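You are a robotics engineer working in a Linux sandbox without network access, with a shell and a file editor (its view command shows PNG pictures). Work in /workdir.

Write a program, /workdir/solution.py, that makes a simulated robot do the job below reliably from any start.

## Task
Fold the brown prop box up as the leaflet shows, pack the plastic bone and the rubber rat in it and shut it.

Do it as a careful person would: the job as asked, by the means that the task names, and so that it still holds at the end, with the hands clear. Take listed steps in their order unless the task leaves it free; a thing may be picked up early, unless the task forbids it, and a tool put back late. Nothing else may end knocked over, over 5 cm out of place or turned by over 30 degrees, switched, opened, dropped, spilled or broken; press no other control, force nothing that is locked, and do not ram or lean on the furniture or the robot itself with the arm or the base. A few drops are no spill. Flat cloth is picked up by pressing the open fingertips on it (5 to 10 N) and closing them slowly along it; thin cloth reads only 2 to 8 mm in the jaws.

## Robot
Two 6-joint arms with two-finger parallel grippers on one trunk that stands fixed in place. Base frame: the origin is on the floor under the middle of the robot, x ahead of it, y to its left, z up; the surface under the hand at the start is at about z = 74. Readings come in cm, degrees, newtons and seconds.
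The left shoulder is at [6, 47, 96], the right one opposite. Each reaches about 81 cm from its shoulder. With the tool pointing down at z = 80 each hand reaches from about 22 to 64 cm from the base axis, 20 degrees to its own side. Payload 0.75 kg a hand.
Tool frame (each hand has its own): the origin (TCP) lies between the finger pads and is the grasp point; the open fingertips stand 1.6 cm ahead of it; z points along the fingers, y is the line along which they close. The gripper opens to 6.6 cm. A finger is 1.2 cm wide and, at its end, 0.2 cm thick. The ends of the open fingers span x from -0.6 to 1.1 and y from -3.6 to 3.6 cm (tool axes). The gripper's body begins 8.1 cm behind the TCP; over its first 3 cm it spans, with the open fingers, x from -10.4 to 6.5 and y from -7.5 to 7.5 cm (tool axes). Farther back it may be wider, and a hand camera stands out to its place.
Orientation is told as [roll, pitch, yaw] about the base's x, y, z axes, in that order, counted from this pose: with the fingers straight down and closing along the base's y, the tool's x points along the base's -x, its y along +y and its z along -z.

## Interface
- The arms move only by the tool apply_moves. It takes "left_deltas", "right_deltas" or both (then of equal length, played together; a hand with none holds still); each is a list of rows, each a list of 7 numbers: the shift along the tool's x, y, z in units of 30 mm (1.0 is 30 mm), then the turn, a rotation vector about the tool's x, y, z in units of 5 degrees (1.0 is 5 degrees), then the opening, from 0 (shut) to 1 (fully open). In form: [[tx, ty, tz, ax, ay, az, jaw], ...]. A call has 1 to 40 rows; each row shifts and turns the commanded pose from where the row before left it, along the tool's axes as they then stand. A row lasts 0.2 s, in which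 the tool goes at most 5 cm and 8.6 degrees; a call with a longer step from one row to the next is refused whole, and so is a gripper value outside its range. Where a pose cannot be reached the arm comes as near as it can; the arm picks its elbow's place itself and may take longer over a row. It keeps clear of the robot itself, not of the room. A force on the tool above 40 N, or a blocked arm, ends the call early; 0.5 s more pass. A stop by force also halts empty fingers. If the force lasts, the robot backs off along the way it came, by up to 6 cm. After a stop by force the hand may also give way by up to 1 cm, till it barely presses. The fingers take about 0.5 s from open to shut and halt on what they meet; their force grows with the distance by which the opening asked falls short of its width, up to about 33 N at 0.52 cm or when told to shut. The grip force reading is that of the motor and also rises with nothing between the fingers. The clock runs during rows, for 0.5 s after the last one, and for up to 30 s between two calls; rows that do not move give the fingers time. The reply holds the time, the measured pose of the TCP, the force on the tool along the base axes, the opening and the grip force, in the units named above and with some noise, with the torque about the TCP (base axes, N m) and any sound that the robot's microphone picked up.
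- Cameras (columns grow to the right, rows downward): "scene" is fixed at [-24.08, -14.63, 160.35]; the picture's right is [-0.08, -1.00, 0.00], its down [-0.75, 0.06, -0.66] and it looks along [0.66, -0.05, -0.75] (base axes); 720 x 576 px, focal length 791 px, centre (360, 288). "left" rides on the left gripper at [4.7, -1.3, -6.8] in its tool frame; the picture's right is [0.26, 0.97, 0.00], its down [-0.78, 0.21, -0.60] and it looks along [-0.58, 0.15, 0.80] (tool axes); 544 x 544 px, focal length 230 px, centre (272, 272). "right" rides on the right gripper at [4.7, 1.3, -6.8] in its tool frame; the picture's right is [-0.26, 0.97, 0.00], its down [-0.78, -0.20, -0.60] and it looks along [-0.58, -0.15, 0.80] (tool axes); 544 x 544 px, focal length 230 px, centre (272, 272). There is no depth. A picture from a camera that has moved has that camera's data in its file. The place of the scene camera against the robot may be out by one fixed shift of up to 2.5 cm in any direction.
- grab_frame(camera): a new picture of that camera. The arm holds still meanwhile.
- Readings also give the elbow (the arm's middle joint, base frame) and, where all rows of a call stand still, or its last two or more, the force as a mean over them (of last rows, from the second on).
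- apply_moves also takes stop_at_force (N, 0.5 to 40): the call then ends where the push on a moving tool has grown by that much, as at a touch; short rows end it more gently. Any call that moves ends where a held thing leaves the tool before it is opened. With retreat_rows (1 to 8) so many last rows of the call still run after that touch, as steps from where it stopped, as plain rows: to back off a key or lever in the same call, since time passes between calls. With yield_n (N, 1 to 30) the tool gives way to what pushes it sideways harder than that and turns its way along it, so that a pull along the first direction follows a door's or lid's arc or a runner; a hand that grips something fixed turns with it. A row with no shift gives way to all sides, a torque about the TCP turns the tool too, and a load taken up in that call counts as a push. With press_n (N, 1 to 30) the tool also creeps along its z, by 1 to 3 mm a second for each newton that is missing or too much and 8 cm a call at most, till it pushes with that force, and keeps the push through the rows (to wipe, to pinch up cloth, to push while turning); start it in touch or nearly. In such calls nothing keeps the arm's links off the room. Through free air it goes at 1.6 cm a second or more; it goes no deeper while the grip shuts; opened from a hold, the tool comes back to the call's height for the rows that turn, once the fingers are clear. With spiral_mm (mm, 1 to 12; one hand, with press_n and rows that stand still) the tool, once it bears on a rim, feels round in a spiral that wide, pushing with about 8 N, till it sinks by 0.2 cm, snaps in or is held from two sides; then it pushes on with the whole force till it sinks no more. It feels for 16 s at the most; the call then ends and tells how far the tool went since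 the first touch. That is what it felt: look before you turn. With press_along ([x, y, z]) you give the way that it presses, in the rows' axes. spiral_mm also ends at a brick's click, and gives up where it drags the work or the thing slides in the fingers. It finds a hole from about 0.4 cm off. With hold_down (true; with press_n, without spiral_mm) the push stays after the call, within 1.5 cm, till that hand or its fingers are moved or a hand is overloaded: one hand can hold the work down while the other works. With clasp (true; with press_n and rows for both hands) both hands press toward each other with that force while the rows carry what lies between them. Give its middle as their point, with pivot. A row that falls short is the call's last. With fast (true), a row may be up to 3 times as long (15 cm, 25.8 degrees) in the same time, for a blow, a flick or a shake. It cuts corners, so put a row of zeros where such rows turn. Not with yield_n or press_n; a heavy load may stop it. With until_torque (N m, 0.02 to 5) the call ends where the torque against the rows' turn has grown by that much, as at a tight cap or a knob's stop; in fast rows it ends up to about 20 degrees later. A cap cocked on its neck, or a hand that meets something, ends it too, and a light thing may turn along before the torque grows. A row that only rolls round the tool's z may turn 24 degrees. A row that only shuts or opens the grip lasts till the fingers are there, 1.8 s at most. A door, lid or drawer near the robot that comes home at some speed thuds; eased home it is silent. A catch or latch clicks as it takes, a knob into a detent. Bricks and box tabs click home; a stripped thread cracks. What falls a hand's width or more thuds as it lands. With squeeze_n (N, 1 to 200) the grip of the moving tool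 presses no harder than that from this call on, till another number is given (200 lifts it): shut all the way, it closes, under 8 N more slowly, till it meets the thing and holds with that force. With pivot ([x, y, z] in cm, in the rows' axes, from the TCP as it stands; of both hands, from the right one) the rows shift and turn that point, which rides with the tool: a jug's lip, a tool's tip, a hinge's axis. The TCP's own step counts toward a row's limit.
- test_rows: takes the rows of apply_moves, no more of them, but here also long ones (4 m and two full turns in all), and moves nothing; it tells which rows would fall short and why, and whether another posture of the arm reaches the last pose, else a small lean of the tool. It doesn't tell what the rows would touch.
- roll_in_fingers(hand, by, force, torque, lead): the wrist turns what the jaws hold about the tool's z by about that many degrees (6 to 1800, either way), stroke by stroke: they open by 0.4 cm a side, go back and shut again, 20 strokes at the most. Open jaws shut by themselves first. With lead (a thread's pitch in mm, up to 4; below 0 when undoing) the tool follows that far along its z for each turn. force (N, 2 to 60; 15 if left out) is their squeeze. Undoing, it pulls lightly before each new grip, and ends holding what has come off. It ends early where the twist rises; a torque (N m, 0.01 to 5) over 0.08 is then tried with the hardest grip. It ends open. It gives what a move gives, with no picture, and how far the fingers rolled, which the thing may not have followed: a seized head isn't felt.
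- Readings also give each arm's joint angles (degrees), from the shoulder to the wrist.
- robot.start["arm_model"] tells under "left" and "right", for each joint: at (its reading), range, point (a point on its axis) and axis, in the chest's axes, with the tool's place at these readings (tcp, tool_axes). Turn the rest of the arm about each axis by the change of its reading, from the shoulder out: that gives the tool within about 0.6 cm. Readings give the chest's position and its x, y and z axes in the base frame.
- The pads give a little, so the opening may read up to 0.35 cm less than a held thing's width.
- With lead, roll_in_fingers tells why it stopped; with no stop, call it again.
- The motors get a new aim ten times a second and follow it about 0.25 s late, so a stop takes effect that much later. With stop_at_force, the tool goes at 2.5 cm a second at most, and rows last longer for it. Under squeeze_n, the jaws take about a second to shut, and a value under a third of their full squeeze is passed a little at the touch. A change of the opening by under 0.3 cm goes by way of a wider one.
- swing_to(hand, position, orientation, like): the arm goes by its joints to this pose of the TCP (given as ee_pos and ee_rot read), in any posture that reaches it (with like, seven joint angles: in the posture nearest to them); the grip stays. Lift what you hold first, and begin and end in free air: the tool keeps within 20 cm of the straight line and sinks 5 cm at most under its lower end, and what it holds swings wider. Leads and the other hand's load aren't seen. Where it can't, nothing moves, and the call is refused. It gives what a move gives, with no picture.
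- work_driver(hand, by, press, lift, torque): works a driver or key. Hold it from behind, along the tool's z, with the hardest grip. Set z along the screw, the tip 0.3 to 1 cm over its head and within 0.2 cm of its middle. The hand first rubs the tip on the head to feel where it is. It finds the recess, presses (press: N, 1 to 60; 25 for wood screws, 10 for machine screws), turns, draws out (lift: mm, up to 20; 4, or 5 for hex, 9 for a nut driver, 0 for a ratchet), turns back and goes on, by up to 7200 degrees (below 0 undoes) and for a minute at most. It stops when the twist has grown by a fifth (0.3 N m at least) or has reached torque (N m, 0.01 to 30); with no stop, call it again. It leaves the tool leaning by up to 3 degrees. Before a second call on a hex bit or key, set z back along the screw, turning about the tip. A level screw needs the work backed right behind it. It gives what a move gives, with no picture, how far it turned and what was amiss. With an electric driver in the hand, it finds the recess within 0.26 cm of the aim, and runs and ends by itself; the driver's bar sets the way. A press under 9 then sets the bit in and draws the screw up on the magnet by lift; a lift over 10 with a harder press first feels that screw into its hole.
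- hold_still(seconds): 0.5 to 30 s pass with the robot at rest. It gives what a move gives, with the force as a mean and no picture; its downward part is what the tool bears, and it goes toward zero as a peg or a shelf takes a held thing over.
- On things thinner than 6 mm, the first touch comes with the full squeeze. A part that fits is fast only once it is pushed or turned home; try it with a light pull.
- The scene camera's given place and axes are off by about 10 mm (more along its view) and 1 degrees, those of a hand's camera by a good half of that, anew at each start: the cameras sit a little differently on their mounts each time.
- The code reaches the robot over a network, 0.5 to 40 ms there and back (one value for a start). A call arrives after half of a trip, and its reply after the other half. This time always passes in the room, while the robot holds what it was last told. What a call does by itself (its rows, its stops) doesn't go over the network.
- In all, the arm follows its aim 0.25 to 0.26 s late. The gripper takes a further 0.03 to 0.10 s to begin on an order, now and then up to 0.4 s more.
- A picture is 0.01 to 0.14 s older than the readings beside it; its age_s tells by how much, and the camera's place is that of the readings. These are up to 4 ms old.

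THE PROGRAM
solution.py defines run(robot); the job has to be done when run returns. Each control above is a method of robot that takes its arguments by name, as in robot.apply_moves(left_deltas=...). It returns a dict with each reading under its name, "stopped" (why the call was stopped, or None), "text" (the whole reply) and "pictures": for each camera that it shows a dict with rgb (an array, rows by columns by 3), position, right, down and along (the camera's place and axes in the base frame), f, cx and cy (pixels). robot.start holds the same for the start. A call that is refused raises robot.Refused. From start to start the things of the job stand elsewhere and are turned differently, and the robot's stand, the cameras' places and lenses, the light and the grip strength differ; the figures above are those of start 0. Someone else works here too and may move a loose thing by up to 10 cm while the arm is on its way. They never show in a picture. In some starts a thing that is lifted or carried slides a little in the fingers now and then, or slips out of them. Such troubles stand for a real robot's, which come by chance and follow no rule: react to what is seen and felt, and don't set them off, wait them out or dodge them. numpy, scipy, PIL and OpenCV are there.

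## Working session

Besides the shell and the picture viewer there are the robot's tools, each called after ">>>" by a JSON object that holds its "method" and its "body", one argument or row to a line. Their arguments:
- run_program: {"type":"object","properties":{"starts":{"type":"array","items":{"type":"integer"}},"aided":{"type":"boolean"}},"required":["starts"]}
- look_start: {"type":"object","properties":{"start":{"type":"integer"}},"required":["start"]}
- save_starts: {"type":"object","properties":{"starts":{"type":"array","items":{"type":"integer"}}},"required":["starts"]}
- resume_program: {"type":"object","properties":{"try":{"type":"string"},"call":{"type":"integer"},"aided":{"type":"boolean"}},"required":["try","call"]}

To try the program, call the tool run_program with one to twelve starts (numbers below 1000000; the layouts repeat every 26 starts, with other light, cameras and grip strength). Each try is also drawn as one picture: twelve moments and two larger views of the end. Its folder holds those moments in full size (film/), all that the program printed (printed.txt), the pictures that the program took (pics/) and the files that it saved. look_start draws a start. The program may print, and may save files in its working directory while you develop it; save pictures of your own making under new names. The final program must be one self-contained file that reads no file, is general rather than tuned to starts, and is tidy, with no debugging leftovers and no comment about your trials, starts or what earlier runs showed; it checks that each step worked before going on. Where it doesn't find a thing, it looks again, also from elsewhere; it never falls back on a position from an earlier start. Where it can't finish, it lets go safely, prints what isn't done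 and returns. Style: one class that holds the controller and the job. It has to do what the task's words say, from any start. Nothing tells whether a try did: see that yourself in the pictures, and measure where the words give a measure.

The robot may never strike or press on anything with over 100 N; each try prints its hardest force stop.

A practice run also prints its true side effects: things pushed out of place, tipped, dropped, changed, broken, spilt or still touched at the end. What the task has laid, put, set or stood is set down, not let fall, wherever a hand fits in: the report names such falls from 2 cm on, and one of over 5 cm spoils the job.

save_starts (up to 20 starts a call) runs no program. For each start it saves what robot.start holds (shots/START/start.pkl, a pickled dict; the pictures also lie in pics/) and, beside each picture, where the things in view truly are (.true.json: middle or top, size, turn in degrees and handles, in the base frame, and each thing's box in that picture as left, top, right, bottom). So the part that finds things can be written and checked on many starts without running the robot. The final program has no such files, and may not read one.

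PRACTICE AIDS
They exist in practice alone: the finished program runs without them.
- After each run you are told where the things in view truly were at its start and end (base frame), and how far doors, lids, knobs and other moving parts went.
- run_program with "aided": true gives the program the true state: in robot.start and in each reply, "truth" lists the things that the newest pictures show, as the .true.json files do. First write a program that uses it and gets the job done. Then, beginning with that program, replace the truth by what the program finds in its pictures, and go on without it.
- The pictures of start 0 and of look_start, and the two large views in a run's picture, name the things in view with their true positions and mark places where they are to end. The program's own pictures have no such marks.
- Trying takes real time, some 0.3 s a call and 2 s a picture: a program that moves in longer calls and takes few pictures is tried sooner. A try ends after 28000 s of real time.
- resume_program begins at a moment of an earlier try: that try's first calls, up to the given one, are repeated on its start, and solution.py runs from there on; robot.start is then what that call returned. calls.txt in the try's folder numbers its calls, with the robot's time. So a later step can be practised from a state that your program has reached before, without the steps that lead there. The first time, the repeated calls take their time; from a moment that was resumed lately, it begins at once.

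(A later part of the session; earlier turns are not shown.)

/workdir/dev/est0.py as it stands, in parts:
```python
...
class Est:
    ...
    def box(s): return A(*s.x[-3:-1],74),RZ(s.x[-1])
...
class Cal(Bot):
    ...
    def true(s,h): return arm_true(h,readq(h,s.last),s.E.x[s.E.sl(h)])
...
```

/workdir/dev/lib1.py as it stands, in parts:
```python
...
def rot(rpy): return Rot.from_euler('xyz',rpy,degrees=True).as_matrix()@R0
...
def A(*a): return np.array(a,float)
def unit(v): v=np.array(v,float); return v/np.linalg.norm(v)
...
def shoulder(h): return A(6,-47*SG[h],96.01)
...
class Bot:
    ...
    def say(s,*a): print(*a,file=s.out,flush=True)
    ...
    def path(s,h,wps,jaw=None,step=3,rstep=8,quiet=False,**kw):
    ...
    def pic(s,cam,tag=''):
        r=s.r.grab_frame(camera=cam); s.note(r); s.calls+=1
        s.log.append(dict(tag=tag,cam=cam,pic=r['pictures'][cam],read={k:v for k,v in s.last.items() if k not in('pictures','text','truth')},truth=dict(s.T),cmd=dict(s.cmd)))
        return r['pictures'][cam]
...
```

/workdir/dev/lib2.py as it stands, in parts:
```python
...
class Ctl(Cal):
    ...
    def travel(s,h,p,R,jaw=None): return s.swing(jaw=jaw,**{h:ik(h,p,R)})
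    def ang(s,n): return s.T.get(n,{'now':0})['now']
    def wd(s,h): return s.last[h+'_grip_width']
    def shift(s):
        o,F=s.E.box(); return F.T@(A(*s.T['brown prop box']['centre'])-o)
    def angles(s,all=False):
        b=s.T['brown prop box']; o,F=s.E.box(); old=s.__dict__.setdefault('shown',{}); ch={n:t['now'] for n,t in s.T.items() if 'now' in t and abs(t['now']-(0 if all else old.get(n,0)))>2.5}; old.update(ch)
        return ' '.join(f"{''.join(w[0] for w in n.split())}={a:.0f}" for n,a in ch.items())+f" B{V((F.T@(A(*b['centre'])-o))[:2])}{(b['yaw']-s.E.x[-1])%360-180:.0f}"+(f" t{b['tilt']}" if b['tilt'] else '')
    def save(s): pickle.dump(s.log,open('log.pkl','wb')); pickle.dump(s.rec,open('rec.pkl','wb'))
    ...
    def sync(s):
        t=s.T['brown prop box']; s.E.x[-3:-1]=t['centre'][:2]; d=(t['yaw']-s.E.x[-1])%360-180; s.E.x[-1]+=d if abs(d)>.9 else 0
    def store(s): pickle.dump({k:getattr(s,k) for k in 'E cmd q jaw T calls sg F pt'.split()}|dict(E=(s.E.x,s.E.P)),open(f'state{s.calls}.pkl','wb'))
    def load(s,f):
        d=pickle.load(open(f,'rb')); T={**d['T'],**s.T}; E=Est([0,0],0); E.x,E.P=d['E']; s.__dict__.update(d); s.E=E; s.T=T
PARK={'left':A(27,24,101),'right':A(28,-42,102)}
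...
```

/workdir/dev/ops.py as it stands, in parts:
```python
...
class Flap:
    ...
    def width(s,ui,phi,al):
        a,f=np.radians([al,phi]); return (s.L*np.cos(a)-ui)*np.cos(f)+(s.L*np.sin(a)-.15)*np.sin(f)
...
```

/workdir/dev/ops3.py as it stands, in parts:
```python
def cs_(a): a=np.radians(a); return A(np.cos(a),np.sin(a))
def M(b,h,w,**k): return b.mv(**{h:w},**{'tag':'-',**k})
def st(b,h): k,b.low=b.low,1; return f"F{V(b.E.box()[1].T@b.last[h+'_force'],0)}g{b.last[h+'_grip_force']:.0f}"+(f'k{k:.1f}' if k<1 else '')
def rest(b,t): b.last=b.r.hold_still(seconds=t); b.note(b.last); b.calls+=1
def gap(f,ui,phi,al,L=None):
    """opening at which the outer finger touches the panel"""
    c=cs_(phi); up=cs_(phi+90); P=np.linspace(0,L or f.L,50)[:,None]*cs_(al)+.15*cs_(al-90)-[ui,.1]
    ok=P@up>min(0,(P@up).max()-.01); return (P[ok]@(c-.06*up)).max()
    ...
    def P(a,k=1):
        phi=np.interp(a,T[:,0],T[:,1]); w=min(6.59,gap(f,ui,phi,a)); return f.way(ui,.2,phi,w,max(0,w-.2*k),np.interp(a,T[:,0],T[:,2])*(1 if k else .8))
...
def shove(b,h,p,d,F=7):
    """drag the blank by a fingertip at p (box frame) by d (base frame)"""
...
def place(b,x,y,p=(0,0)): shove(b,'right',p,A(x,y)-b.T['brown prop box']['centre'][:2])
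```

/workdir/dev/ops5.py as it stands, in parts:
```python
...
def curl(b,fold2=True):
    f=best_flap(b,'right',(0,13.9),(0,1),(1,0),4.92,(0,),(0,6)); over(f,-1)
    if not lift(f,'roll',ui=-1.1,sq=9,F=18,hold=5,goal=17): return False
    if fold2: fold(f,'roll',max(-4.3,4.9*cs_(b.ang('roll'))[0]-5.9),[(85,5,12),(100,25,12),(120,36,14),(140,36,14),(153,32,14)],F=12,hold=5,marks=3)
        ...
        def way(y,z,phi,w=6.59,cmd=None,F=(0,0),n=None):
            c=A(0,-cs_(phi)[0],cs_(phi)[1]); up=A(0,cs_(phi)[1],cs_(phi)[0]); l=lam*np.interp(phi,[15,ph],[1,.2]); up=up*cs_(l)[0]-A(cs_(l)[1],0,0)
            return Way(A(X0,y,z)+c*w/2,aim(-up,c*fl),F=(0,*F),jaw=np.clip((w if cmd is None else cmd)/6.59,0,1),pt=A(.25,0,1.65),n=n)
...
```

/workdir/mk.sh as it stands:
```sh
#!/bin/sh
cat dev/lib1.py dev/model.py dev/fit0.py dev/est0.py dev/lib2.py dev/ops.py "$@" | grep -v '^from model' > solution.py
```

```bash
cd /workdir; cat rep.py r2.py; ls runs runs/022_start15 runs/024_start15; ls v | head -80
```

```text
"""local physics replica with the robot's interface"""
import numpy as np, mujoco as mj, cv2, sys, os, pickle
src=lambda f:open('/workdir/dev/'+f).read()
exec(src('lib1.py').split('STD=')[0]); exec(src('model.py'))
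KJ=A(1.4,4.2,5,.8,1.2,.17); FR=A(.15,1.14,.4,.15,.28,.17)
exec('def grav'+src('lib2.py').split('def grav')[1].split('class Way')[0])
S=lambda v:' '.join(f'{x:.6g}' for x in np.ravel(v)); Q=lambda R:S(Rot.from_matrix(R).as_quat()[[3,0,1,2]])
HL={n:(16.5 if 'side' in n or n in('front wall','back wall') else 4.5 if 'ear' in n else 14 if n=='lid flap' else 15.3) for n in PANELS if n!='base'}
FING=np.array([(.25+sx*(.6+.39*min(s,6)),y,1.65-s) for sx in(-1,1) for s in(0,6,9.7) for y in(.07*min(s,6),.25+.42*min(s,6))])
GB=[((0,0,-9.6),(2,7.5,1.5)),((-6,0,-12.7),(4.4,2.5,2.5)),((4.8,0,-8.7),(1.7,2,1.7)),((0,0,-15),(2.5,3,4))]
def xml(kc,mu,items):
    assets='';
    def body(n):
        nonlocal assets
        par,piv,ax,poly=PANELS[n]; k=n.replace(' ','_')
        if 'ear' in n: poly=[(np.sign(x)*max(abs(x),8.5),y) for x,y in poly]
        if n=='inner wall': poly=[p for p in poly if abs(p[0])>7]
        assets+=f'<mesh name="{k}" vertex="{S(np.array([(x,y,z) for x,y in poly for z in(-.15,.15)])/100)}"/>'
        j='<freejoint/>' if not par else f'<joint name="{k}" pos="{S(A(*piv,0)/100)} " axis="{S([*ax,0])}" stiffness="{kc*HL[n]*.573}" damping="{kc*HL[n]*.01}" armature="2e-5"/>'
        g=f'<geom name="{k}" type="mesh" mesh="{k}" density="150" friction="{mu[0]}" contype="1" conaffinity="7"/>' if par else f'<geom name="base" type="box" size=".0815 .0866 .0015" density="150" friction="{mu[0]}" contype="1" conaffinity="7"/>'
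        return f'<body name="{k}">{j}{g}'+''.join(body(c) for c in PANELS if PANELS[c][0]==n)+'</body>'
    box=body('base'); arms=act=eq=''
    for s in(1,-1): assets+=f'<mesh name="f{s}" vertex="{S(FING*[1,s,1]/100)}"/>'
    for h in SG:
        J=lambda i,ax:f'<joint name="{h}{i}" axis="{ax}" armature="{[.2,.5,.5,.05,.05,.01][i]}" damping="{KJ[i]*57.3*.07}" frictionloss="{(FR[i]+.1*(i==1))*KJ[i]}" solimpfriction=".999 .9999 .001" solreffriction=".005 1"/><inertial pos="0 0 0" mass=".3" diaginertia=".001 .001 .001"/>'
        ct=f'contype="{2 if h=="left" else 8}" conaffinity="{9 if h=="left" else 3}" priority="2" friction="{mu[1]}"'
        fs=''.join(f'<body gravcomp="1"><joint name="{h}f{s}" type="slide" axis="0 {s} 0" armature=".3" damping="60" range="0 .034"/><geom name="{h[0]}F{s}" type="mesh" mesh="f{s}" mass=".03" {ct}/></body>' for s in(1,-1))
        gb=''.join(f'<geom name="{h[0]}B{i}" type="box" pos="{S(A(*p)/100)}" size="{S(A(*z)/100)}" mass=".05" {ct}/>' for i,(p,z) in enumerate(GB))
        B=lambda p='0 0 0',q='1 0 0 0':f'<body gravcomp="1" pos="{p}" quat="{q}">'
        arms+=B(S(shoulder(h)/100))+J(0,'0 0 1')+B()+J(1,'0 1 0')+B(S(RY(-EL)[:,0]*L1/100),Q(RY(-90)))+J(2,'0 1 0')+B(S([L2/100,0,0]))+J(3,'1 0 0')+B()+J(4,'0 1 0')+B()+J(5,'1 0 0')+B(S([L3/100,0,0]),Q(CT))+gb+fs+'</body>'*7
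        act+=''.join(f'<position joint="{h}{i}" kp="{KJ[i]*57.3}"/>' for i in range(6))+f'<position joint="{h}f1" kp="25000" forcerange="-66 66" forcelimited="true"/>'
        eq+=f'<joint joint1="{h}f1" joint2="{h}f-1" solimp=".99 .999 .001" solref=".005 1"/>'
    return f'''<mujoco><option timestep=".002" integrator="implicitfast" cone="elliptic" impratio="10"/><compiler angle="radian"/><default><geom solref=".005 1" solimp=".98 .999 .001"/></default><asset>{assets}</asset>
<worldbody><geom name="table" type="plane" pos="0 0 .74" size="2 2 1" friction=".3" priority="1" contype="15" conaffinity="15"/>{arms}{box}</worldbody><equality>{eq}</equality><actuator>{act}</actuator></mujoco>'''
class Rep:
    class Refused(Exception): pass
    def __init__(s,pose=(42,-21,0),ang={},kc=.055,mu=(.4,.55),seed=0,err=0):
        s.m=m=mj.MjModel.from_xml_string(xml(kc,mu,0)); s.d=d=mj.MjData(m); s.rng=np.random.default_rng(seed); s.names=list(HL)
        s.ad=np.array([m.joint(n.replace(' ','_')).qposadr[0] for n in s.names]); s.b0=m.body('base').jntadr[0]; a=m.jnt_qposadr[s.b0]; s.ba=a
        d.qpos[a:a+7]=[pose[0]/100,pose[1]/100,.7415,np.cos(np.radians(pose[2])/2),0,0,np.sin(np.radians(pose[2])/2)]
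        s.rest=A(*[max([v for k,v in ang.items() if n.endswith(k)],default=0) for n in s.names]); d.qpos[s.ad]=np.radians(s.rest); s.latched=False
        s.P={};s.q={};s.jaw={};s.sq={h:33 for h in SG}; s.off={h:s.rng.normal(size=6)*err*A(.1,.1,.1,.3,.3,.5) for h in SG}; s.err=s.rng.normal(size=3)*err*A(.08,.08,.3)
        for i,h in enumerate(SG):
            s.P[h]=(A(28,-38*SG[h],102),rot([0,0,0])); s.q[h]=ik(h,*s.P[h]); d.qpos[8*i:8*i+6]=np.radians(s.q[h]); d.qpos[8*i+6:8*i+8]=.033; s.jaw[h]=1; s.aim(h,s.q[h],1)
        s.film=[]; s.con={}; s.run(.3); s.start=s.reply()
    def aim(s,h,q,j):
        i=list(SG).index(h); s.d.ctrl[7*i:7*i+6]=np.radians(q+s.off[h]+[0,.39+.22*(grav(h,q)-6.5),.05,0,0,0]); s.d.ctrl[7*i+6]=j*.033; s.m.actuator_forcerange[7*i+6]=[-2*s.sq[h],66]
    def run(s,t):
        for k in range(int(round(t/.02))):
            th=np.degrees(s.d.qpos[s.ad]); s.rest=np.clip(s.rest,np.maximum(th-14-.4*np.maximum(0,th-14),th-80),th+np.maximum(20,.3*s.rest))
            s.rest+=.02*.017*(th-s.rest)*(th-s.rest>8+.3*th)
            a=dict(zip(s.names,th))
            if a['front wall']>84 and a['front wall']+a['wall top']+a['inner wall']>264: s.latched=True
            if s.latched: s.rest[[s.names.index(n) for n in('front wall','wall top','inner wall')]]=90
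            s.m.qpos_spring[s.ad]=np.radians(s.rest); mj.mj_step(s.m,s.d,10)
        f=np.zeros(6); tot={}
        for i,c in enumerate(s.d.contact):
            n=sorted([s.m.geom(c.geom1).name,s.m.geom(c.geom2).name],key=lambda x:x[1] not in 'FB')
            if 'table' in n and n[0][1] not in 'FB': continue
            mj.mj_contactForce(s.m,s.d,i,f); k='/'.join(x if x[1] in 'FB' else ''.join(w[0] for w in x.split('_')) for x in n); tot[k]=tot.get(k,0)+f[0]
        for k,v in tot.items(): s.con[k]=max(s.con.get(k,0),v)
    def touched(s):
        c,s.con=s.con,{}; return ' '.join(f'{k}:{v:.0f}' for k,v in c.items() if v>.5)
    def force(s,h):
        i=list(SG).index(h); q=np.degrees(s.d.qpos[8*i:8*i+6]); p,R,ax,pt=fk(h,q)
        return q-s.off[h],np.linalg.solve(np.hstack([np.cross(ax,(p-pt)/100),ax]),s.d.qfrc_constraint[8*i:8*i+6])
    def reply(s,stop=None):
        r=dict(clock=s.d.time,stopped=stop,text='clock: 0'+(f'\n{stop}' if stop else '')+('\nsound: click' if s.latched and not s.__dict__.get('told') else ''),pictures={c:None for c in('left','right','scene')}); s.told=s.latched
        for i,h in enumerate(SG):
            q,F=s.force(h); p,R=fk(h,q)[:2]; k=q*[SG[h],1,1,SG[h],1,SG[h]]
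            r.update({h+'_ee_pos':p,h+'_ee_rot':rpy(R),h+'_force':F[:3],h+'_torque':F[3:],h+'_grip_width':s.d.qpos[8*i+6]*200,h+'_grip_force':max(0,-s.d.actuator_force[7*i+6]/2),h+'_joint angles':[k[0],k[1],0,*k[2:]]})
        R=s.d.body('base').xmat.reshape(3,3)
        r['truth']=[dict(name='brown prop box',centre=s.d.body('base').xpos*100+[*s.err[:2],0],yaw=np.degrees(np.arctan2(R[1,0],R[0,0]))+180+s.err[2],tilt=round(np.degrees(np.arccos(min(1,R[2,2])))))]+[dict(name=n,now=round(np.degrees(s.d.qpos[a]),1)) for n,a in zip(s.names,s.ad)]
        return r
    def apply_moves(s,squeeze_n=None,**k):
        hs=[h for h in SG if h+'_deltas' in k]; stop=None
        for h in hs:
            if squeeze_n: s.sq[h]=min(33,squeeze_n)
        for i in range(len(k[hs[0]+'_deltas'])):
            old={h:(s.q[h],s.jaw[h]) for h in hs}
            for h in hs:
                r=np.array(k[h+'_deltas'][i]); assert np.linalg.norm(r[:3])*3<=5 and np.linalg.norm(r[3:6])*5<=8.6 and 0<=r[6]<=1,r
                p,R=s.P[h]; s.P[h]=(p+R@r[:3]*3,R@RV(r[3:6]*5)); q=ik(h,*s.P[h],s.q[h]); s.jaw[h]=r[6]
                if margin(q)<0: stop='out of reach'
                else: s.q[h]=q
            for t in(.2,.4,.6,.8,1):
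                for h in hs: s.aim(h,old[h][0]+(s.q[h]-old[h][0])*t,old[h][1]+(s.jaw[h]-old[h][1])*t)
                s.run(.04)
            if any(np.linalg.norm(s.force(h)[1][:3])>42 for h in hs): stop=f'F stop row {i}'
            if stop:
                for h in hs: s.q[h]=s.force(h)[0]; s.P[h]=fk(h,s.q[h])[:2]; s.aim(h,s.q[h],s.jaw[h])
                break
        s.run(.5); s.snap(); return s.reply(stop)
    def hold_still(s,seconds): s.run(seconds); return s.reply()
    def grab_frame(s,camera): return s.reply()
    def snap(s):
        out=[]
        for g in range(1,s.m.ngeom):
            if s.m.geom_type[g]==7: i=s.m.geom_dataid[g]; v=s.m.mesh_vert[s.m.mesh_vertadr[i]:][:s.m.mesh_vertnum[i]]
            else: v=s.m.geom_size[g]*np.array([(x,y,z) for x in(-1,1) for y in(-1,1) for z in(-1,1)])
            out.append((s.m.geom(g).name,(v@s.d.geom_xmat[g].reshape(3,3).T+s.d.geom_xpos[g])*100))
        s.film.append(out)
    def show(s,idx,pose,views=((0,90),(90,0)),ctr=(0,0,4),sc=9,size=(260,260),f='/workdir/v/a.png'):
        rows=[]
        for az,el in views:
            row=[]; Vv=(RZ(pose[2]+az)@RY(-el)); o=A(pose[0],pose[1],74)+RZ(pose[2])@ctr
            for i in idx:
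                im=np.full((size[1],size[0],3),255,np.uint8)
                for n,v in sorted(s.film[i],key=lambda x:(x[1]@Vv[:,0]).mean()):
                    P=(v-o)@Vv; hull=cv2.convexHull(((P[:,1:]*[sc,-sc]+A(*size)/2)*16).astype(np.int32)); col=(200,60,0) if n[:2]=='lF' else (0,0,220) if n[:2]=='rF' else (170,170,170) if n[1]=='B' else (0,140,0) if 'ear' in n or 'wing' in n else (0,0,0)
                    cv2.polylines(im,[hull],True,col,1,cv2.LINE_AA,4)
                cv2.putText(im,str(i+1),(3,14),0,.5,(0,0,0)); im[:,-1]=im[-1]=128; row.append(im)
            rows.append(np.hstack(row))
        cv2.imwrite(f,np.vstack(rows))
def load(*fs):
    g={'__name__':'x'}; os.makedirs('/tmp/rep_start0',exist_ok=True); os.chdir('/tmp/rep_start0')
    exec(compile('\n'.join(src(f+'.py').replace('from model import *','') for f in('lib1','model','fit0','est0','lib2','ops')+fs),'all','exec'),g); return g
def ctl(g,r,verbose=True):
    b=g['Ctl'](r); b.start_est(); b.say=lambda *a:print(*a,'{'+r.touched()+'}') if verbose else 0; return b
from rep import *; import time
g=load('ops3','ops4','ops5'); pose=(41,-24,-5)
if sys.argv[1]=='a':
    r=Rep(pose,{'side':81,'ear':78},err=1); b=ctl(g,r); b.cap=40
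    g['curl'](b); b.sync(); g['place'](b,43,-14); g['wings'](b)
else:
    pose=(38,-11,-12)
    r=Rep(pose,{'side':81,'ear':78,'wall top':40,'inner wall':40},err=1); b=ctl(g,r); b.cap=40
    g['roll'](b)
    r.show([5,6,7,8,9,10,11],pose,views=((0,0),(0,90)),ctr=(0,8,5),sc=10,size=(200,220))
runs:
003_start0
004_start15
004_start5
005_start9
006_start1
006_start16
007_start1
008_start103
008_start129
008_start155
008_start25
008_start51
008_start77
009_start1
009_start25
009_start51
010_start103
010_start129
010_start155
010_start25
010_start51
010_start77
011_start103
011_start129
011_start155
011_start25
011_start51
011_start77
012_start31
012_start5
012_start57
012_start83
013_start15
013_start41
013_start67
013_start93
014_start15
014_start41
015_start15
015_start41
016_start15
016_start41
017_start15
017_start41
018_start15
018_start41
018_start67
018_start93
019_start15
020_start15
020_start41
020_start67
020_start93
021_start15
022_start15
023_start15
024_start15

runs/022_start15:
calls.txt
film
film.png
log.pkl
log.txt
pics
printed.txt
rec.pkl
solution.py
state173.pkl

runs/024_start15:
calls.txt
film
film.png
log.pkl
log.txt
pics
printed.txt
rec.pkl
solution.py
state33.pkl
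a.png
blank.npy
blank.png
leaf.png
m0.png
m1.png
m2.png
maps.png
s0.png
```

View /workdir/start0/pics/000_scene.png

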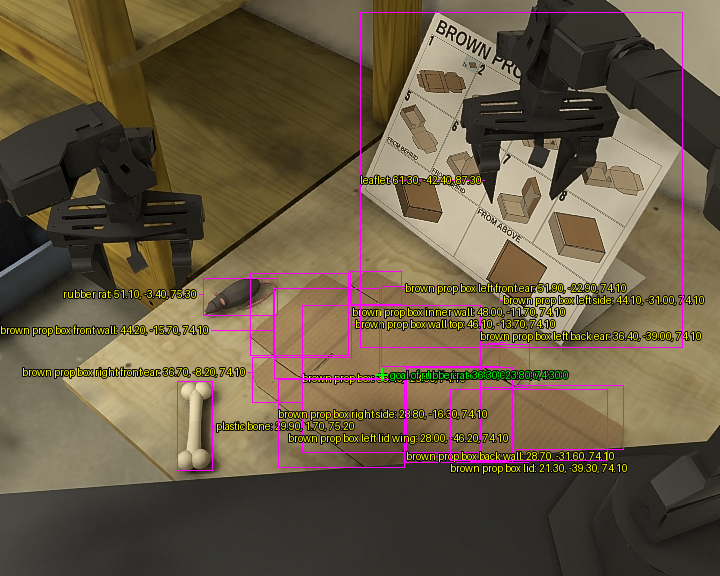

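View /workdir/v/leaf.png

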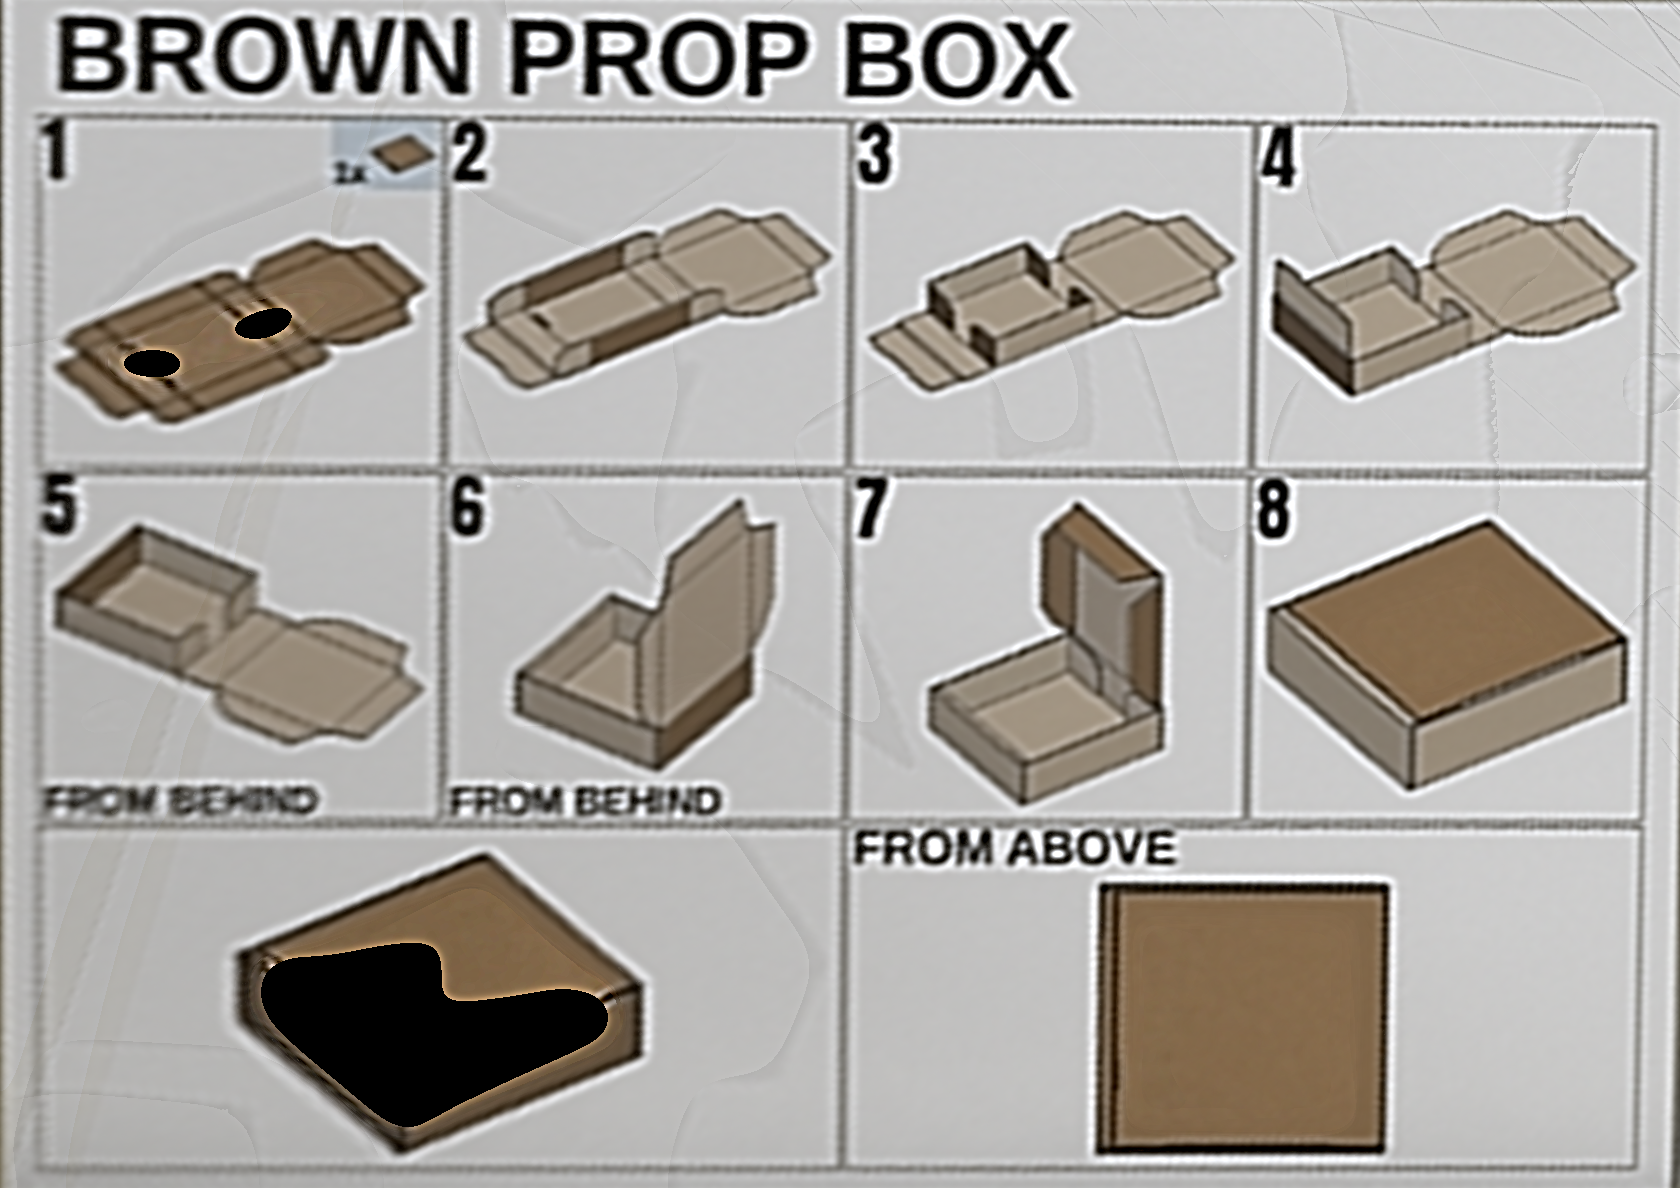

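```bash
cd /workdir; ls runs/022_start15/pics | tail; cat runs/022_start15/log.txt | cut -c1-300 | tail -12; python3 -c "
import json
d=json.load(open('shots/15/pics/000_scene.true.json')) if __import__('os').path.exists('shots/15/pics/000_scene.true.json') else None
print(d if d else __import__('os').listdir('shots/15/pics'))" | cut -c1-2500
```

```text
145_right.json
145_right.png
163_right.json
163_right.png
179_right.json
179_right.png
196_right.json
196_right.png
213_scene.json
213_scene.png
BEGIN
#111 shove (0.0,0.0,0.0) (4.1,-4.2,0.0) 14 rs=86 rfe=-6 rbe=-7 ls=84 lfe=-3 lbe=-3 B(3.0,-2.9)-2
#126 ear left back ear 10 | -3 18:16/89g0(0.1,0.0)-1 46:29/89g0(-0.9,0.9)-4 74:61/89g0(-0.5,0.7)-4 | 29 69:63/89g0(-0.1,0.2)0 108:99/85g0(0.3,0.7)0 148:136/83g4(0.4,0.9)-1 -> 79.2 ls=82 lbe=79 B(0.0,0.0)0
#141 ear right back ear 10 | -7 20:18/90g0(-0.1,0.0)0 47:45/90g0(-0.2,-0.1)0 74:71/89g0(-0.3,0.0)1 | 35 68:63/87g0(0.1,0.0)0 108:100/84g0(0.0,0.3)0 148:140/81g0(-0.7,1.2)7 -> 78.1 rbe=78 B(0.0,0.0)0
  !155 r (-5.8,4.2,0.5) e(-0.8,-3.1,-1.5) F(-2,-2,1) w0.7 stopped in row 1 (right): the held thing left the tool
#156 ear right front ear 10 | -5 22:15/90g0(0.2,0.0)-1 48:41/91g0(0.0,-0.4)-3 74:62/90g0(0.0,-1.1)-3 | 31 70:65/89g0(0.0,-0.5)0 109:96/85g0(-0.4,-1.1)1 148:126/83g13(-1.1,-1.5)0 -> 78.4 rs=80 rfe=78 B(-1.4,-1.0)3
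#171 ear left front ear 10 | -3 18:12/89g0(0.2,-0.2)2 46:38/91g0(0.3,-0.5)4 74:68/90g0(0.4,-0.7)5 | 33 71:68/89g0(-0.1,-0.1)0 110:102/86g0(0.1,-0.7)1 148:130/84g0(0.2,-0.7)1 -> 79.0 ls=82 lfe=79 B(0.0,0.0)0
#172  r (-1.7,-21.5,25.6) e(0.0,-0.1,-0.5) F(9,7,2) w6.6 |  B(0.0,0.0)0 
{'time_s': 0.0, 'things': [{'name': 'brown prop box', 'centre': [40.5, -20.6, 74.1], 'size': [16.3, 17.3, 0.3], 'yaw': 171.0, 'tilt': 0, 'foot_top_z': [74.0, 74.3], 'box': [282, 255, 425, 360]}, {'name': 'plastic bone', 'centre': [35.2, 7.5, 75.2], 'size': [12.4, 4.0, 2.4], 'yaw': -18.0, 'tilt': 0, 'foot_top_z': [74.0, 76.4], 'box': [214, 193, 288, 218]}, {'name': 'brown prop box inside', 'top': [40.4, -20.7, 74.3], 'size': [13.6, 13.6], 'yaw': 171.0}, {'name': 'rubber rat', 'centre': [54.8, 8.9, 75.3], 'size': [11.1, 4.6, 2.7], 'yaw': -136.0, 'tilt': 0, 'foot_top_z': [73.9, 76.6], 'box': [335, 160, 370, 192]}, {'name': 'brown prop box right side', 'centre': [30.0, -18.8, 74.1], 'moves': 'turns', 'axis': [0.16, 0.99, 0.0], 'pivot': [32.4, -19.2, 74.1], 'now': 0.0, 'shut_open': [90.0, 0.0], 'box': [251, 277, 308, 367]}, {'name': 'brown prop box right front ear', 'centre': [31.8, -7.7, 74.1], 'handles': [[32.6, -5.6, 74.1]], 'moves': 'turns', 'axis': [0.99, -0.16, 0.0], 'pivot': [31.3, -10.6, 74.1], 'now': -0.0, 'shut_open': [90.0, 0.0], 'box': [248, 253, 281, 283]}, {'name': 'brown prop box front wall', 'centre': [42.3, -9.6, 74.1], 'moves': 'turns', 'axis': [0.99, -0.16, 0.0], 'pivot': [41.9, -12.0, 74.1], 'now': -0.0, 'shut_open': [90.0, 0.0], 'box': [275, 236, 385, 276]}, {'name': 'brown prop box wall top', 'centre': [42.7, -6.8, 74.1], 'moves': 'turns', 'axis': [0.99, -0.16, 0.0], 'pivot': [42.7, -7.2, 74.1], 'now': -0.0, 'shut_open': [90.0, 0.0], 'box': [277, 234, 374, 255]}, {'name': 'brown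 prop box right back ear', 'centre': [28.2, -29.8, 74.1], 'handles': [[28.3, -31.9, 74.1]], 'moves': 'turns', 'axis': [-0.99, 0.16, 0.0], 'pivot': [28.6, -27.0, 74.1], 'now': 0.0, 'shut_open': [90.0, 0.0], 'box': [274, 357, 316, 397]}, {'name': 'brown prop box inner wall', 'centre': [43.2, -4.1, 74.1], 'handles': [[43.4, -2.5, 74.1]], 'moves': 'turns', 'axis': [0.99, -0.16, 0.0], 'pivot': [42.8, -6.5, 74.1], 'now': 0.0, 'shut_open': [90.0, 0.0], 'box': [273, 218, 372, 253]}, {'name': 'brown prop box back wall', 'centre': [38.6, -31.5, 74.1], 'moves': 'turns', 'axis': [-0.99, 0.16, 0.0], 'pivot': [39.1, -29.1, 74.1], 'now': -0.0, 'shut_open': [90.0, 0.0], 'box': [309, 332, 437, 388]}, {'name': 'brown prop box left side', 'centre': [50.9, -22.3, 74.1], 'moves': 'turns', 'axis': [-0.16, -0.99, 0.0], 'pivot': [48.5, -21.9, 74.1], 'now': 0.0, 'shut_open': [90.0, 0.0], 'box': [386, 250, 456, 332]}, {'name': 'brown prop box left front ear', 'centre': [52.8, -11.2, 74.1], '
```

```bash
cd /workdir; cat > dev/ops6.py <<'E'
def inward(b,h,p):
    o,F=b.E.box(); return -F.T@unit([*(o+F@p-shoulder(h))[:2],0])
def seat(f,ui,al,W,F,p0=None):
    p0=-np.degrees(.22/max(3,f.width(ui,0,al)))*(al<12) if p0 is None else p0
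    w=lambda z,k=0,**kw:(lambda y:(setattr(y,'p',y.p-k*inward(f.b,f.h,y.p)),y)[1])(f.way(ui,z,p0,W,**kw))
    M(f.b,f.h,[w(f.L*cs_(al)[1]+1.5,.3),w(1.2,.35)]); M(f.b,f.h,[w(.2,F=3,n=3),w(.2,F=F,n=4)])
def lift(f,name,ui=-.8,sq=10,F=20,top=42,turn=3.5,goal=27,to=130,hold=0,tries=7):
    b,h=f.b,f.h; out=f'lift {name}'
    for k in range(tries):
        b.sync(); al=b.ang(name); w0=f.width(ui,0,al); p0=-np.degrees(.22/w0)*(al<12); w0=f.width(ui,p0,al); W=min(6.59,w0+.9); c=w0-1.6
        seat(f,ui,al,W,F,p0)
        M(b,h,[f.way(ui,.2,p0,w0,w0,F,n=3),f.way(ui,.2,p0,w0,c,F,n=1),f.way(ui,.2,p0,w0,c,F,n=5)],squeeze_n=sq,step=9); w1=b.wd(h)
        M(b,h,[f.way(ui,.2,p0+3,w0,c,F,n=3),f.way(ui,.2,top,w0-.3,c,F*.8)],turn=turn); a=b.ang(name); w=b.wd(h)
        out+=f' [{al:.0f} w{w1-w0:.1f},{w-w0:.1f} {a:.0f} d{b.shift()@f.u:.1f}{st(b,h)}]'
        if al>goal and a>top+12: break
        M(b,h,[f.way(ui,.2,top,w,F=F*.8,n=1),f.way(ui,.2,top,W,F=F*.8,n=4),f.way(ui,.2,top/2,W,F=F/2),f.way(ui,1.2,top/2,W,n=3),f.way(ui,4,0,W)],learn=0)
    else: b.say(out); return False
    As=np.linspace(a,to,10); P=lambda a,phi=top,k=1,F=F*.8:f.way(ui,.2,phi,max(.3,gap(f,ui,phi,a)),max(0,gap(f,ui,phi,a)-.3*k),F)
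    M(b,h,[P(x) for x in As],squeeze_n=22,learn=0); out+=f' shut {b.ang(name):.0f} d{b.shift()@f.u:.1f}{st(b,h)}'
    if hold: rest(b,hold)
    r=.6*(b.ang(name)-14); W=gap(f,ui,0,r)+1.2
    M(b,h,[P(x,np.interp(x,[r,95,to],[0,5,top]),0) for x in np.linspace(to,r,12)]+[f.way(ui,.2,0,W,F=F/2,n=3)],learn=0); M(b,h,[f.way(ui,1,0,W,n=3),f.way(ui,7,0,W)])
    b.say(f'#{b.calls}',out,'->',b.angles()); return True
E
cat > dev/e19.py <<'E'
def run(robot):
    b=Ctl(robot); b.load('/workdir/runs/022_start15/state173.pkl'); b.say('BEGIN'); b.cap=40
    b.E.x[:30]=pickle.load(open('/workdir/runs/024_start15/state33.pkl','rb'))['E'][0][:30]
    try:
        b.travel('left',A(24,34,102),rot([0,0,0])); b.travel('left',PARK['left'],rot([0,0,-90]))
        place(b,41,-24); curl(b); b.pic('scene'); b.store()
        shove(b,'right',(0,3),A(38,-11)-b.T['brown prop box']['centre'][:2]); b.pic('scene')
    except RuntimeError as e: b.say(e)
    b.travel('right',PARK['right'],rot([0,0,0])); b.pic('scene'); b.store(); b.save()
E
sed -i "s/g=load('ops3','ops4','ops5')/g=load('ops3','ops4','ops5','ops6')/" r2.py; time python3 r2.py a | cut -c1-420; ./mk.sh dev/ops3.py dev/ops4.py dev/ops5.py dev/ops6.py dev/e19.py
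```

```text
FLAP (0, 13.9) [ 0.  13.9  0. ] [-1. -0.  0.] 0 -1 16 {}
  !12 r (-0.1,15.0,2.2) e(-0.1,-1.1,-1.8) F(-3,-2,4) w4.4 F stop row 0 {rF1/t:22 rF-1/fw:17 rF1/iw:13 rF-1/wt:20 rF-1/rfe:7 rF-1/iw:1}
#25 lift roll [-0 w-0.3,-1.7 9 d-1.0F(0,2,25)g0] [9 w-0.3,-1.6 57 d-0.7F(0,3,26)g1] [17 w-1.5,-1.5 50 d-1.2F(0,0,29)g3] [19 w-0.8,-1.5 58 d-0.8F(-1,2,27)g4] shut 16 d-1.0F(0,2,29)g0 -> ls=81 rs=81 lfe=78 rfe=78 lbe=78 rbe=78 wt=8 iw=14 B(-0.3,-1.2)-1 {rF-1/rfe:4 rF-1/iw:18 rF-1/wt:23 rF1/iw:14 rF-1/fw:23}
  !29 r (0.0,14.3,2.2) e(0.0,0.9,1.5) F(-3,-2,4) w2.2 F stop row 11 {rF-1/fw:17 rF1/iw:32 rF-1/wt:9 rF-1/iw:30}
#32 fold roll -1.4 22.0: 66:36F(13,21,5)g10d-1.1z0.5 109:80F(-3,-2,4)g13d-1.0z1.5 -> iw=30 B(0.0,-1.6)0 {rF1/iw:11 rF-1/iw:9 rF-1/rfe:5 rF-1/wt:16}
  !35 r (0.9,4.2,0.3) e(-2.4,-13.3,0.1) F(0,1,3) w0.0 F stop row 9 {rF1/b:11 rF-1/b:12}
#36 shove (0.0,0.0,0.0) (3.3,17.5,0.0) 8  B(2.1,8.9)-1 {}
FLAP (7.7, -23.3) [  7.7 -23.3   0. ] [-0. -1.  0.] 16 -1 10 {}
  !68 r (8.5,-23.4,1.9) e(1.3,-0.1,1.4) F(-1,2,-3) w2.7 F stop row 3 {rF1/l:21 rF-1/t:5 rF-1/llw:29 rF1/llw:35}
  !69 r (8.5,-23.4,2.1) e(-1.0,-0.1,1.9) F(-1,2,-3) w2.3 F stop row 3 {rF1/llw:21 rF-1/llw:31}
#70 lift left lid wing [-0 w-0.2,-1.6 5 d-0.3F(4,0,27)g0] [5 w0.0,-1.6 10 d-0.4F(4,0,28)g0] [10 w0.0,-1.6 16 d-0.7F(3,0,27)g0] [17 w0.0,-1.1 49 d-0.8F(5,0,31)g8] [22 w-0.0,-1.0 62 d-0.9F(5,1,32)g8] [30 w-0.4,-1.4 81 d-0.7F(5,1,31)g8] shut 76 d-0.8F(-1,2,-3)g17 -> llw=42 B(-1.2,-0.3)-0 {rF1/llw:20 rF-1/llw:25 rF1/l:9}
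  !74 r (6.3,-23.3,1.6) e(1.0,0.0,1.1) F(-1,1,-4) w2.6 F stop row 3 {rF1/l:22 rF-1/llw:30 rF1/llw:17}
#77 fold left lid wing -3.0 42.4: 102:66F(4,0,30)g2d-1.6z0.1 166:73F(-1,1,-4)g13d-2.0z1.1 -> llw=51 B(-2.9,0.1)-1 {rF1/llw:27 rF-1/llw:34 rF1/l:19}
FLAP (0, -29.7) [  0.  -29.7   0. ] [-1.  0.  0.] 16 -1 21 {}
  !104 r (0.0,-30.4,1.4) e(0.0,-1.3,1.0) F(1,1,1) w2.8 F stop row 1 {rF1/l:32 rF-1/t:8 rF-1/lf:19 rF1/lf:17}
#106 lift lid flap [-0 w0.0,-1.6 5 d-0.9F(-12,-9,24)g0] [6 w0.0,-1.6 12 d-0.7F(-12,-10,25)g0] [12 w0.1,-1.0 45 d-0.6F(-12,-12,30)g8] [20 w-0.1,-1.1 68 d-0.5F(-12,-12,29)g8] [33 w-1.5,-1.5 89 d-0.4F(-12,-11,27)g7] shut 86 d-0.4F(1,1,1)g9 -> lf=66 B(-0.1,0.6)-0 {rF1/lf:16 rF-1/lf:26 rF1/l:24}
#113 fold lid flap -4.3 65.6: 120:116F(-13,-14,30)g4d-0.1z0.2 174:104F(13,6,2)g2d-3.6z0.1 ->  B(0.1,4.1)-0 {rF1/l:25 rF-1/lf:22 rF1/lf:17}
FLAP (-7.7, -23.3) [ -7.7 -23.3   0. ] [ 0. -1.  0.] 0 1 -17 {}
  !117 r (-9.7,-23.3,0.1) e(0.0,0.0,0.1) F(2,3,-9) w5.7 F stop row 7 {rF1/l:3 rF-1/t:9}
  !119 r (-9.4,-23.3,0.3) e(-0.8,0.0,-1.4) F(2,3,-8) w4.4 F stop row 2 {rF-1/t:8 rF1/l:16 rF-1/rlw:9}
  !120 r (-8.8,-23.2,2.0) e(1.0,0.1,-2.0) F(5,2,-1) w4.4 F stop row 9 {rF1/l:16 rF-1/rlw:9 rF1/rlw:23}
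  !122 r (-9.8,-23.3,0.1) e(0.0,0.0,0.1) F(2,3,-8) w5.7 F stop row 5 {rF1/rlw:16 rF-1/t:51}
  !124 r (-9.4,-23.3,0.3) e(-0.8,0.0,-1.4) F(2,3,-7) w3.3 F stop row 2 {rF-1/t:19 rF1/rlw:23 rF-1/rlw:9}
  !125 r (-8.4,-23.2,1.6) e(1.3,0.1,-2.4) F(5,2,0) w3.3 F stop row 9 {rF1/rlw:22 rF-1/rlw:9}
  !127 r (-9.8,-23.3,0.1) e(0.0,0.0,0.1) F(2,3,-8) w5.7 F stop row 5 {rF1/rlw:29 rF-1/t:60}
  !132 r (-9.8,-23.3,0.1) e(0.0,0.0,0.0) F(2,2,-7) w5.7 F stop row 7 {rF-1/t:23 rF1/rlw:28 rF-1/rlw:9 rF1/l:11}
  !134 r (-9.4,-23.3,0.3) e(-0.8,0.0,-1.4) F(2,2,-6) w4.2 F stop row 2 {rF-1/t:10 rF1/l:17 rF-1/rlw:11}
  !137 r (-9.8,-23.3,0.1) e(0.0,0.0,0.0) F(2,2,-7) w5.7 F stop row 7 {rF1/l:16 rF-1/rlw:9 rF1/rlw:27 rF-1/t:32}
  !139 r (-9.4,-23.3,0.3) e(-0.8,0.0,-1.4) F(2,2,-6) w4.2 F stop row 2 {rF-1/t:11 rF1/l:17 rF-1/rlw:10}
  !142 r (-9.8,-23.3,0.1) e(0.0,0.0,0.1) F(2,2,-6) w5.7 F stop row 7 {rF1/l:15 rF-1/rlw:9 rF1/rlw:27 rF-1/t:28}
  !144 r (-9.4,-23.3,0.3) e(-0.8,0.0,-1.4) F(2,2,-6) w4.2 F stop row 2 {rF-1/t:11 rF1/l:17 rF-1/rlw:11}
  !147 r (-9.8,-23.3,0.1) e(0.0,0.0,0.1) F(2,2,-6) w5.7 F stop row 7 {rF1/l:16 rF-1/rlw:10 rF1/rlw:26 rF-1/t:18}
  !149 r (-9.4,-23.3,0.3) e(-0.8,0.0,-1.4) F(2,2,-5) w4.2 F stop row 2 {rF-1/t:11 rF1/l:18 rF-1/rlw:10}
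lift right lid wing [-0 w-0.3,-0.4 3 d0.0F(2,3,-8)g8] [0 w-1.3,-1.5 2 d-0.1F(2,3,-7)g8] [0 w-1.5,-1.6 0 d-0.2F(-15,-6,24)g0] [0 w-0.5,-0.6 3 d0.1F(2,2,-6)g8] [-0 w-0.5,-0.6 3 d0.1F(2,2,-6)g8] [-0 w-0.5,-0.6 3 d0.1F(2,2,-6)g8] [-0 w-0.5,-0.6 3 d0.1F(2,2,-5)g8] {rF1/l:16 rF-1/rlw:10 rF1/rlw:26}
real	0m39.583s
user	0m39.531s
sys	0m0.062s
```

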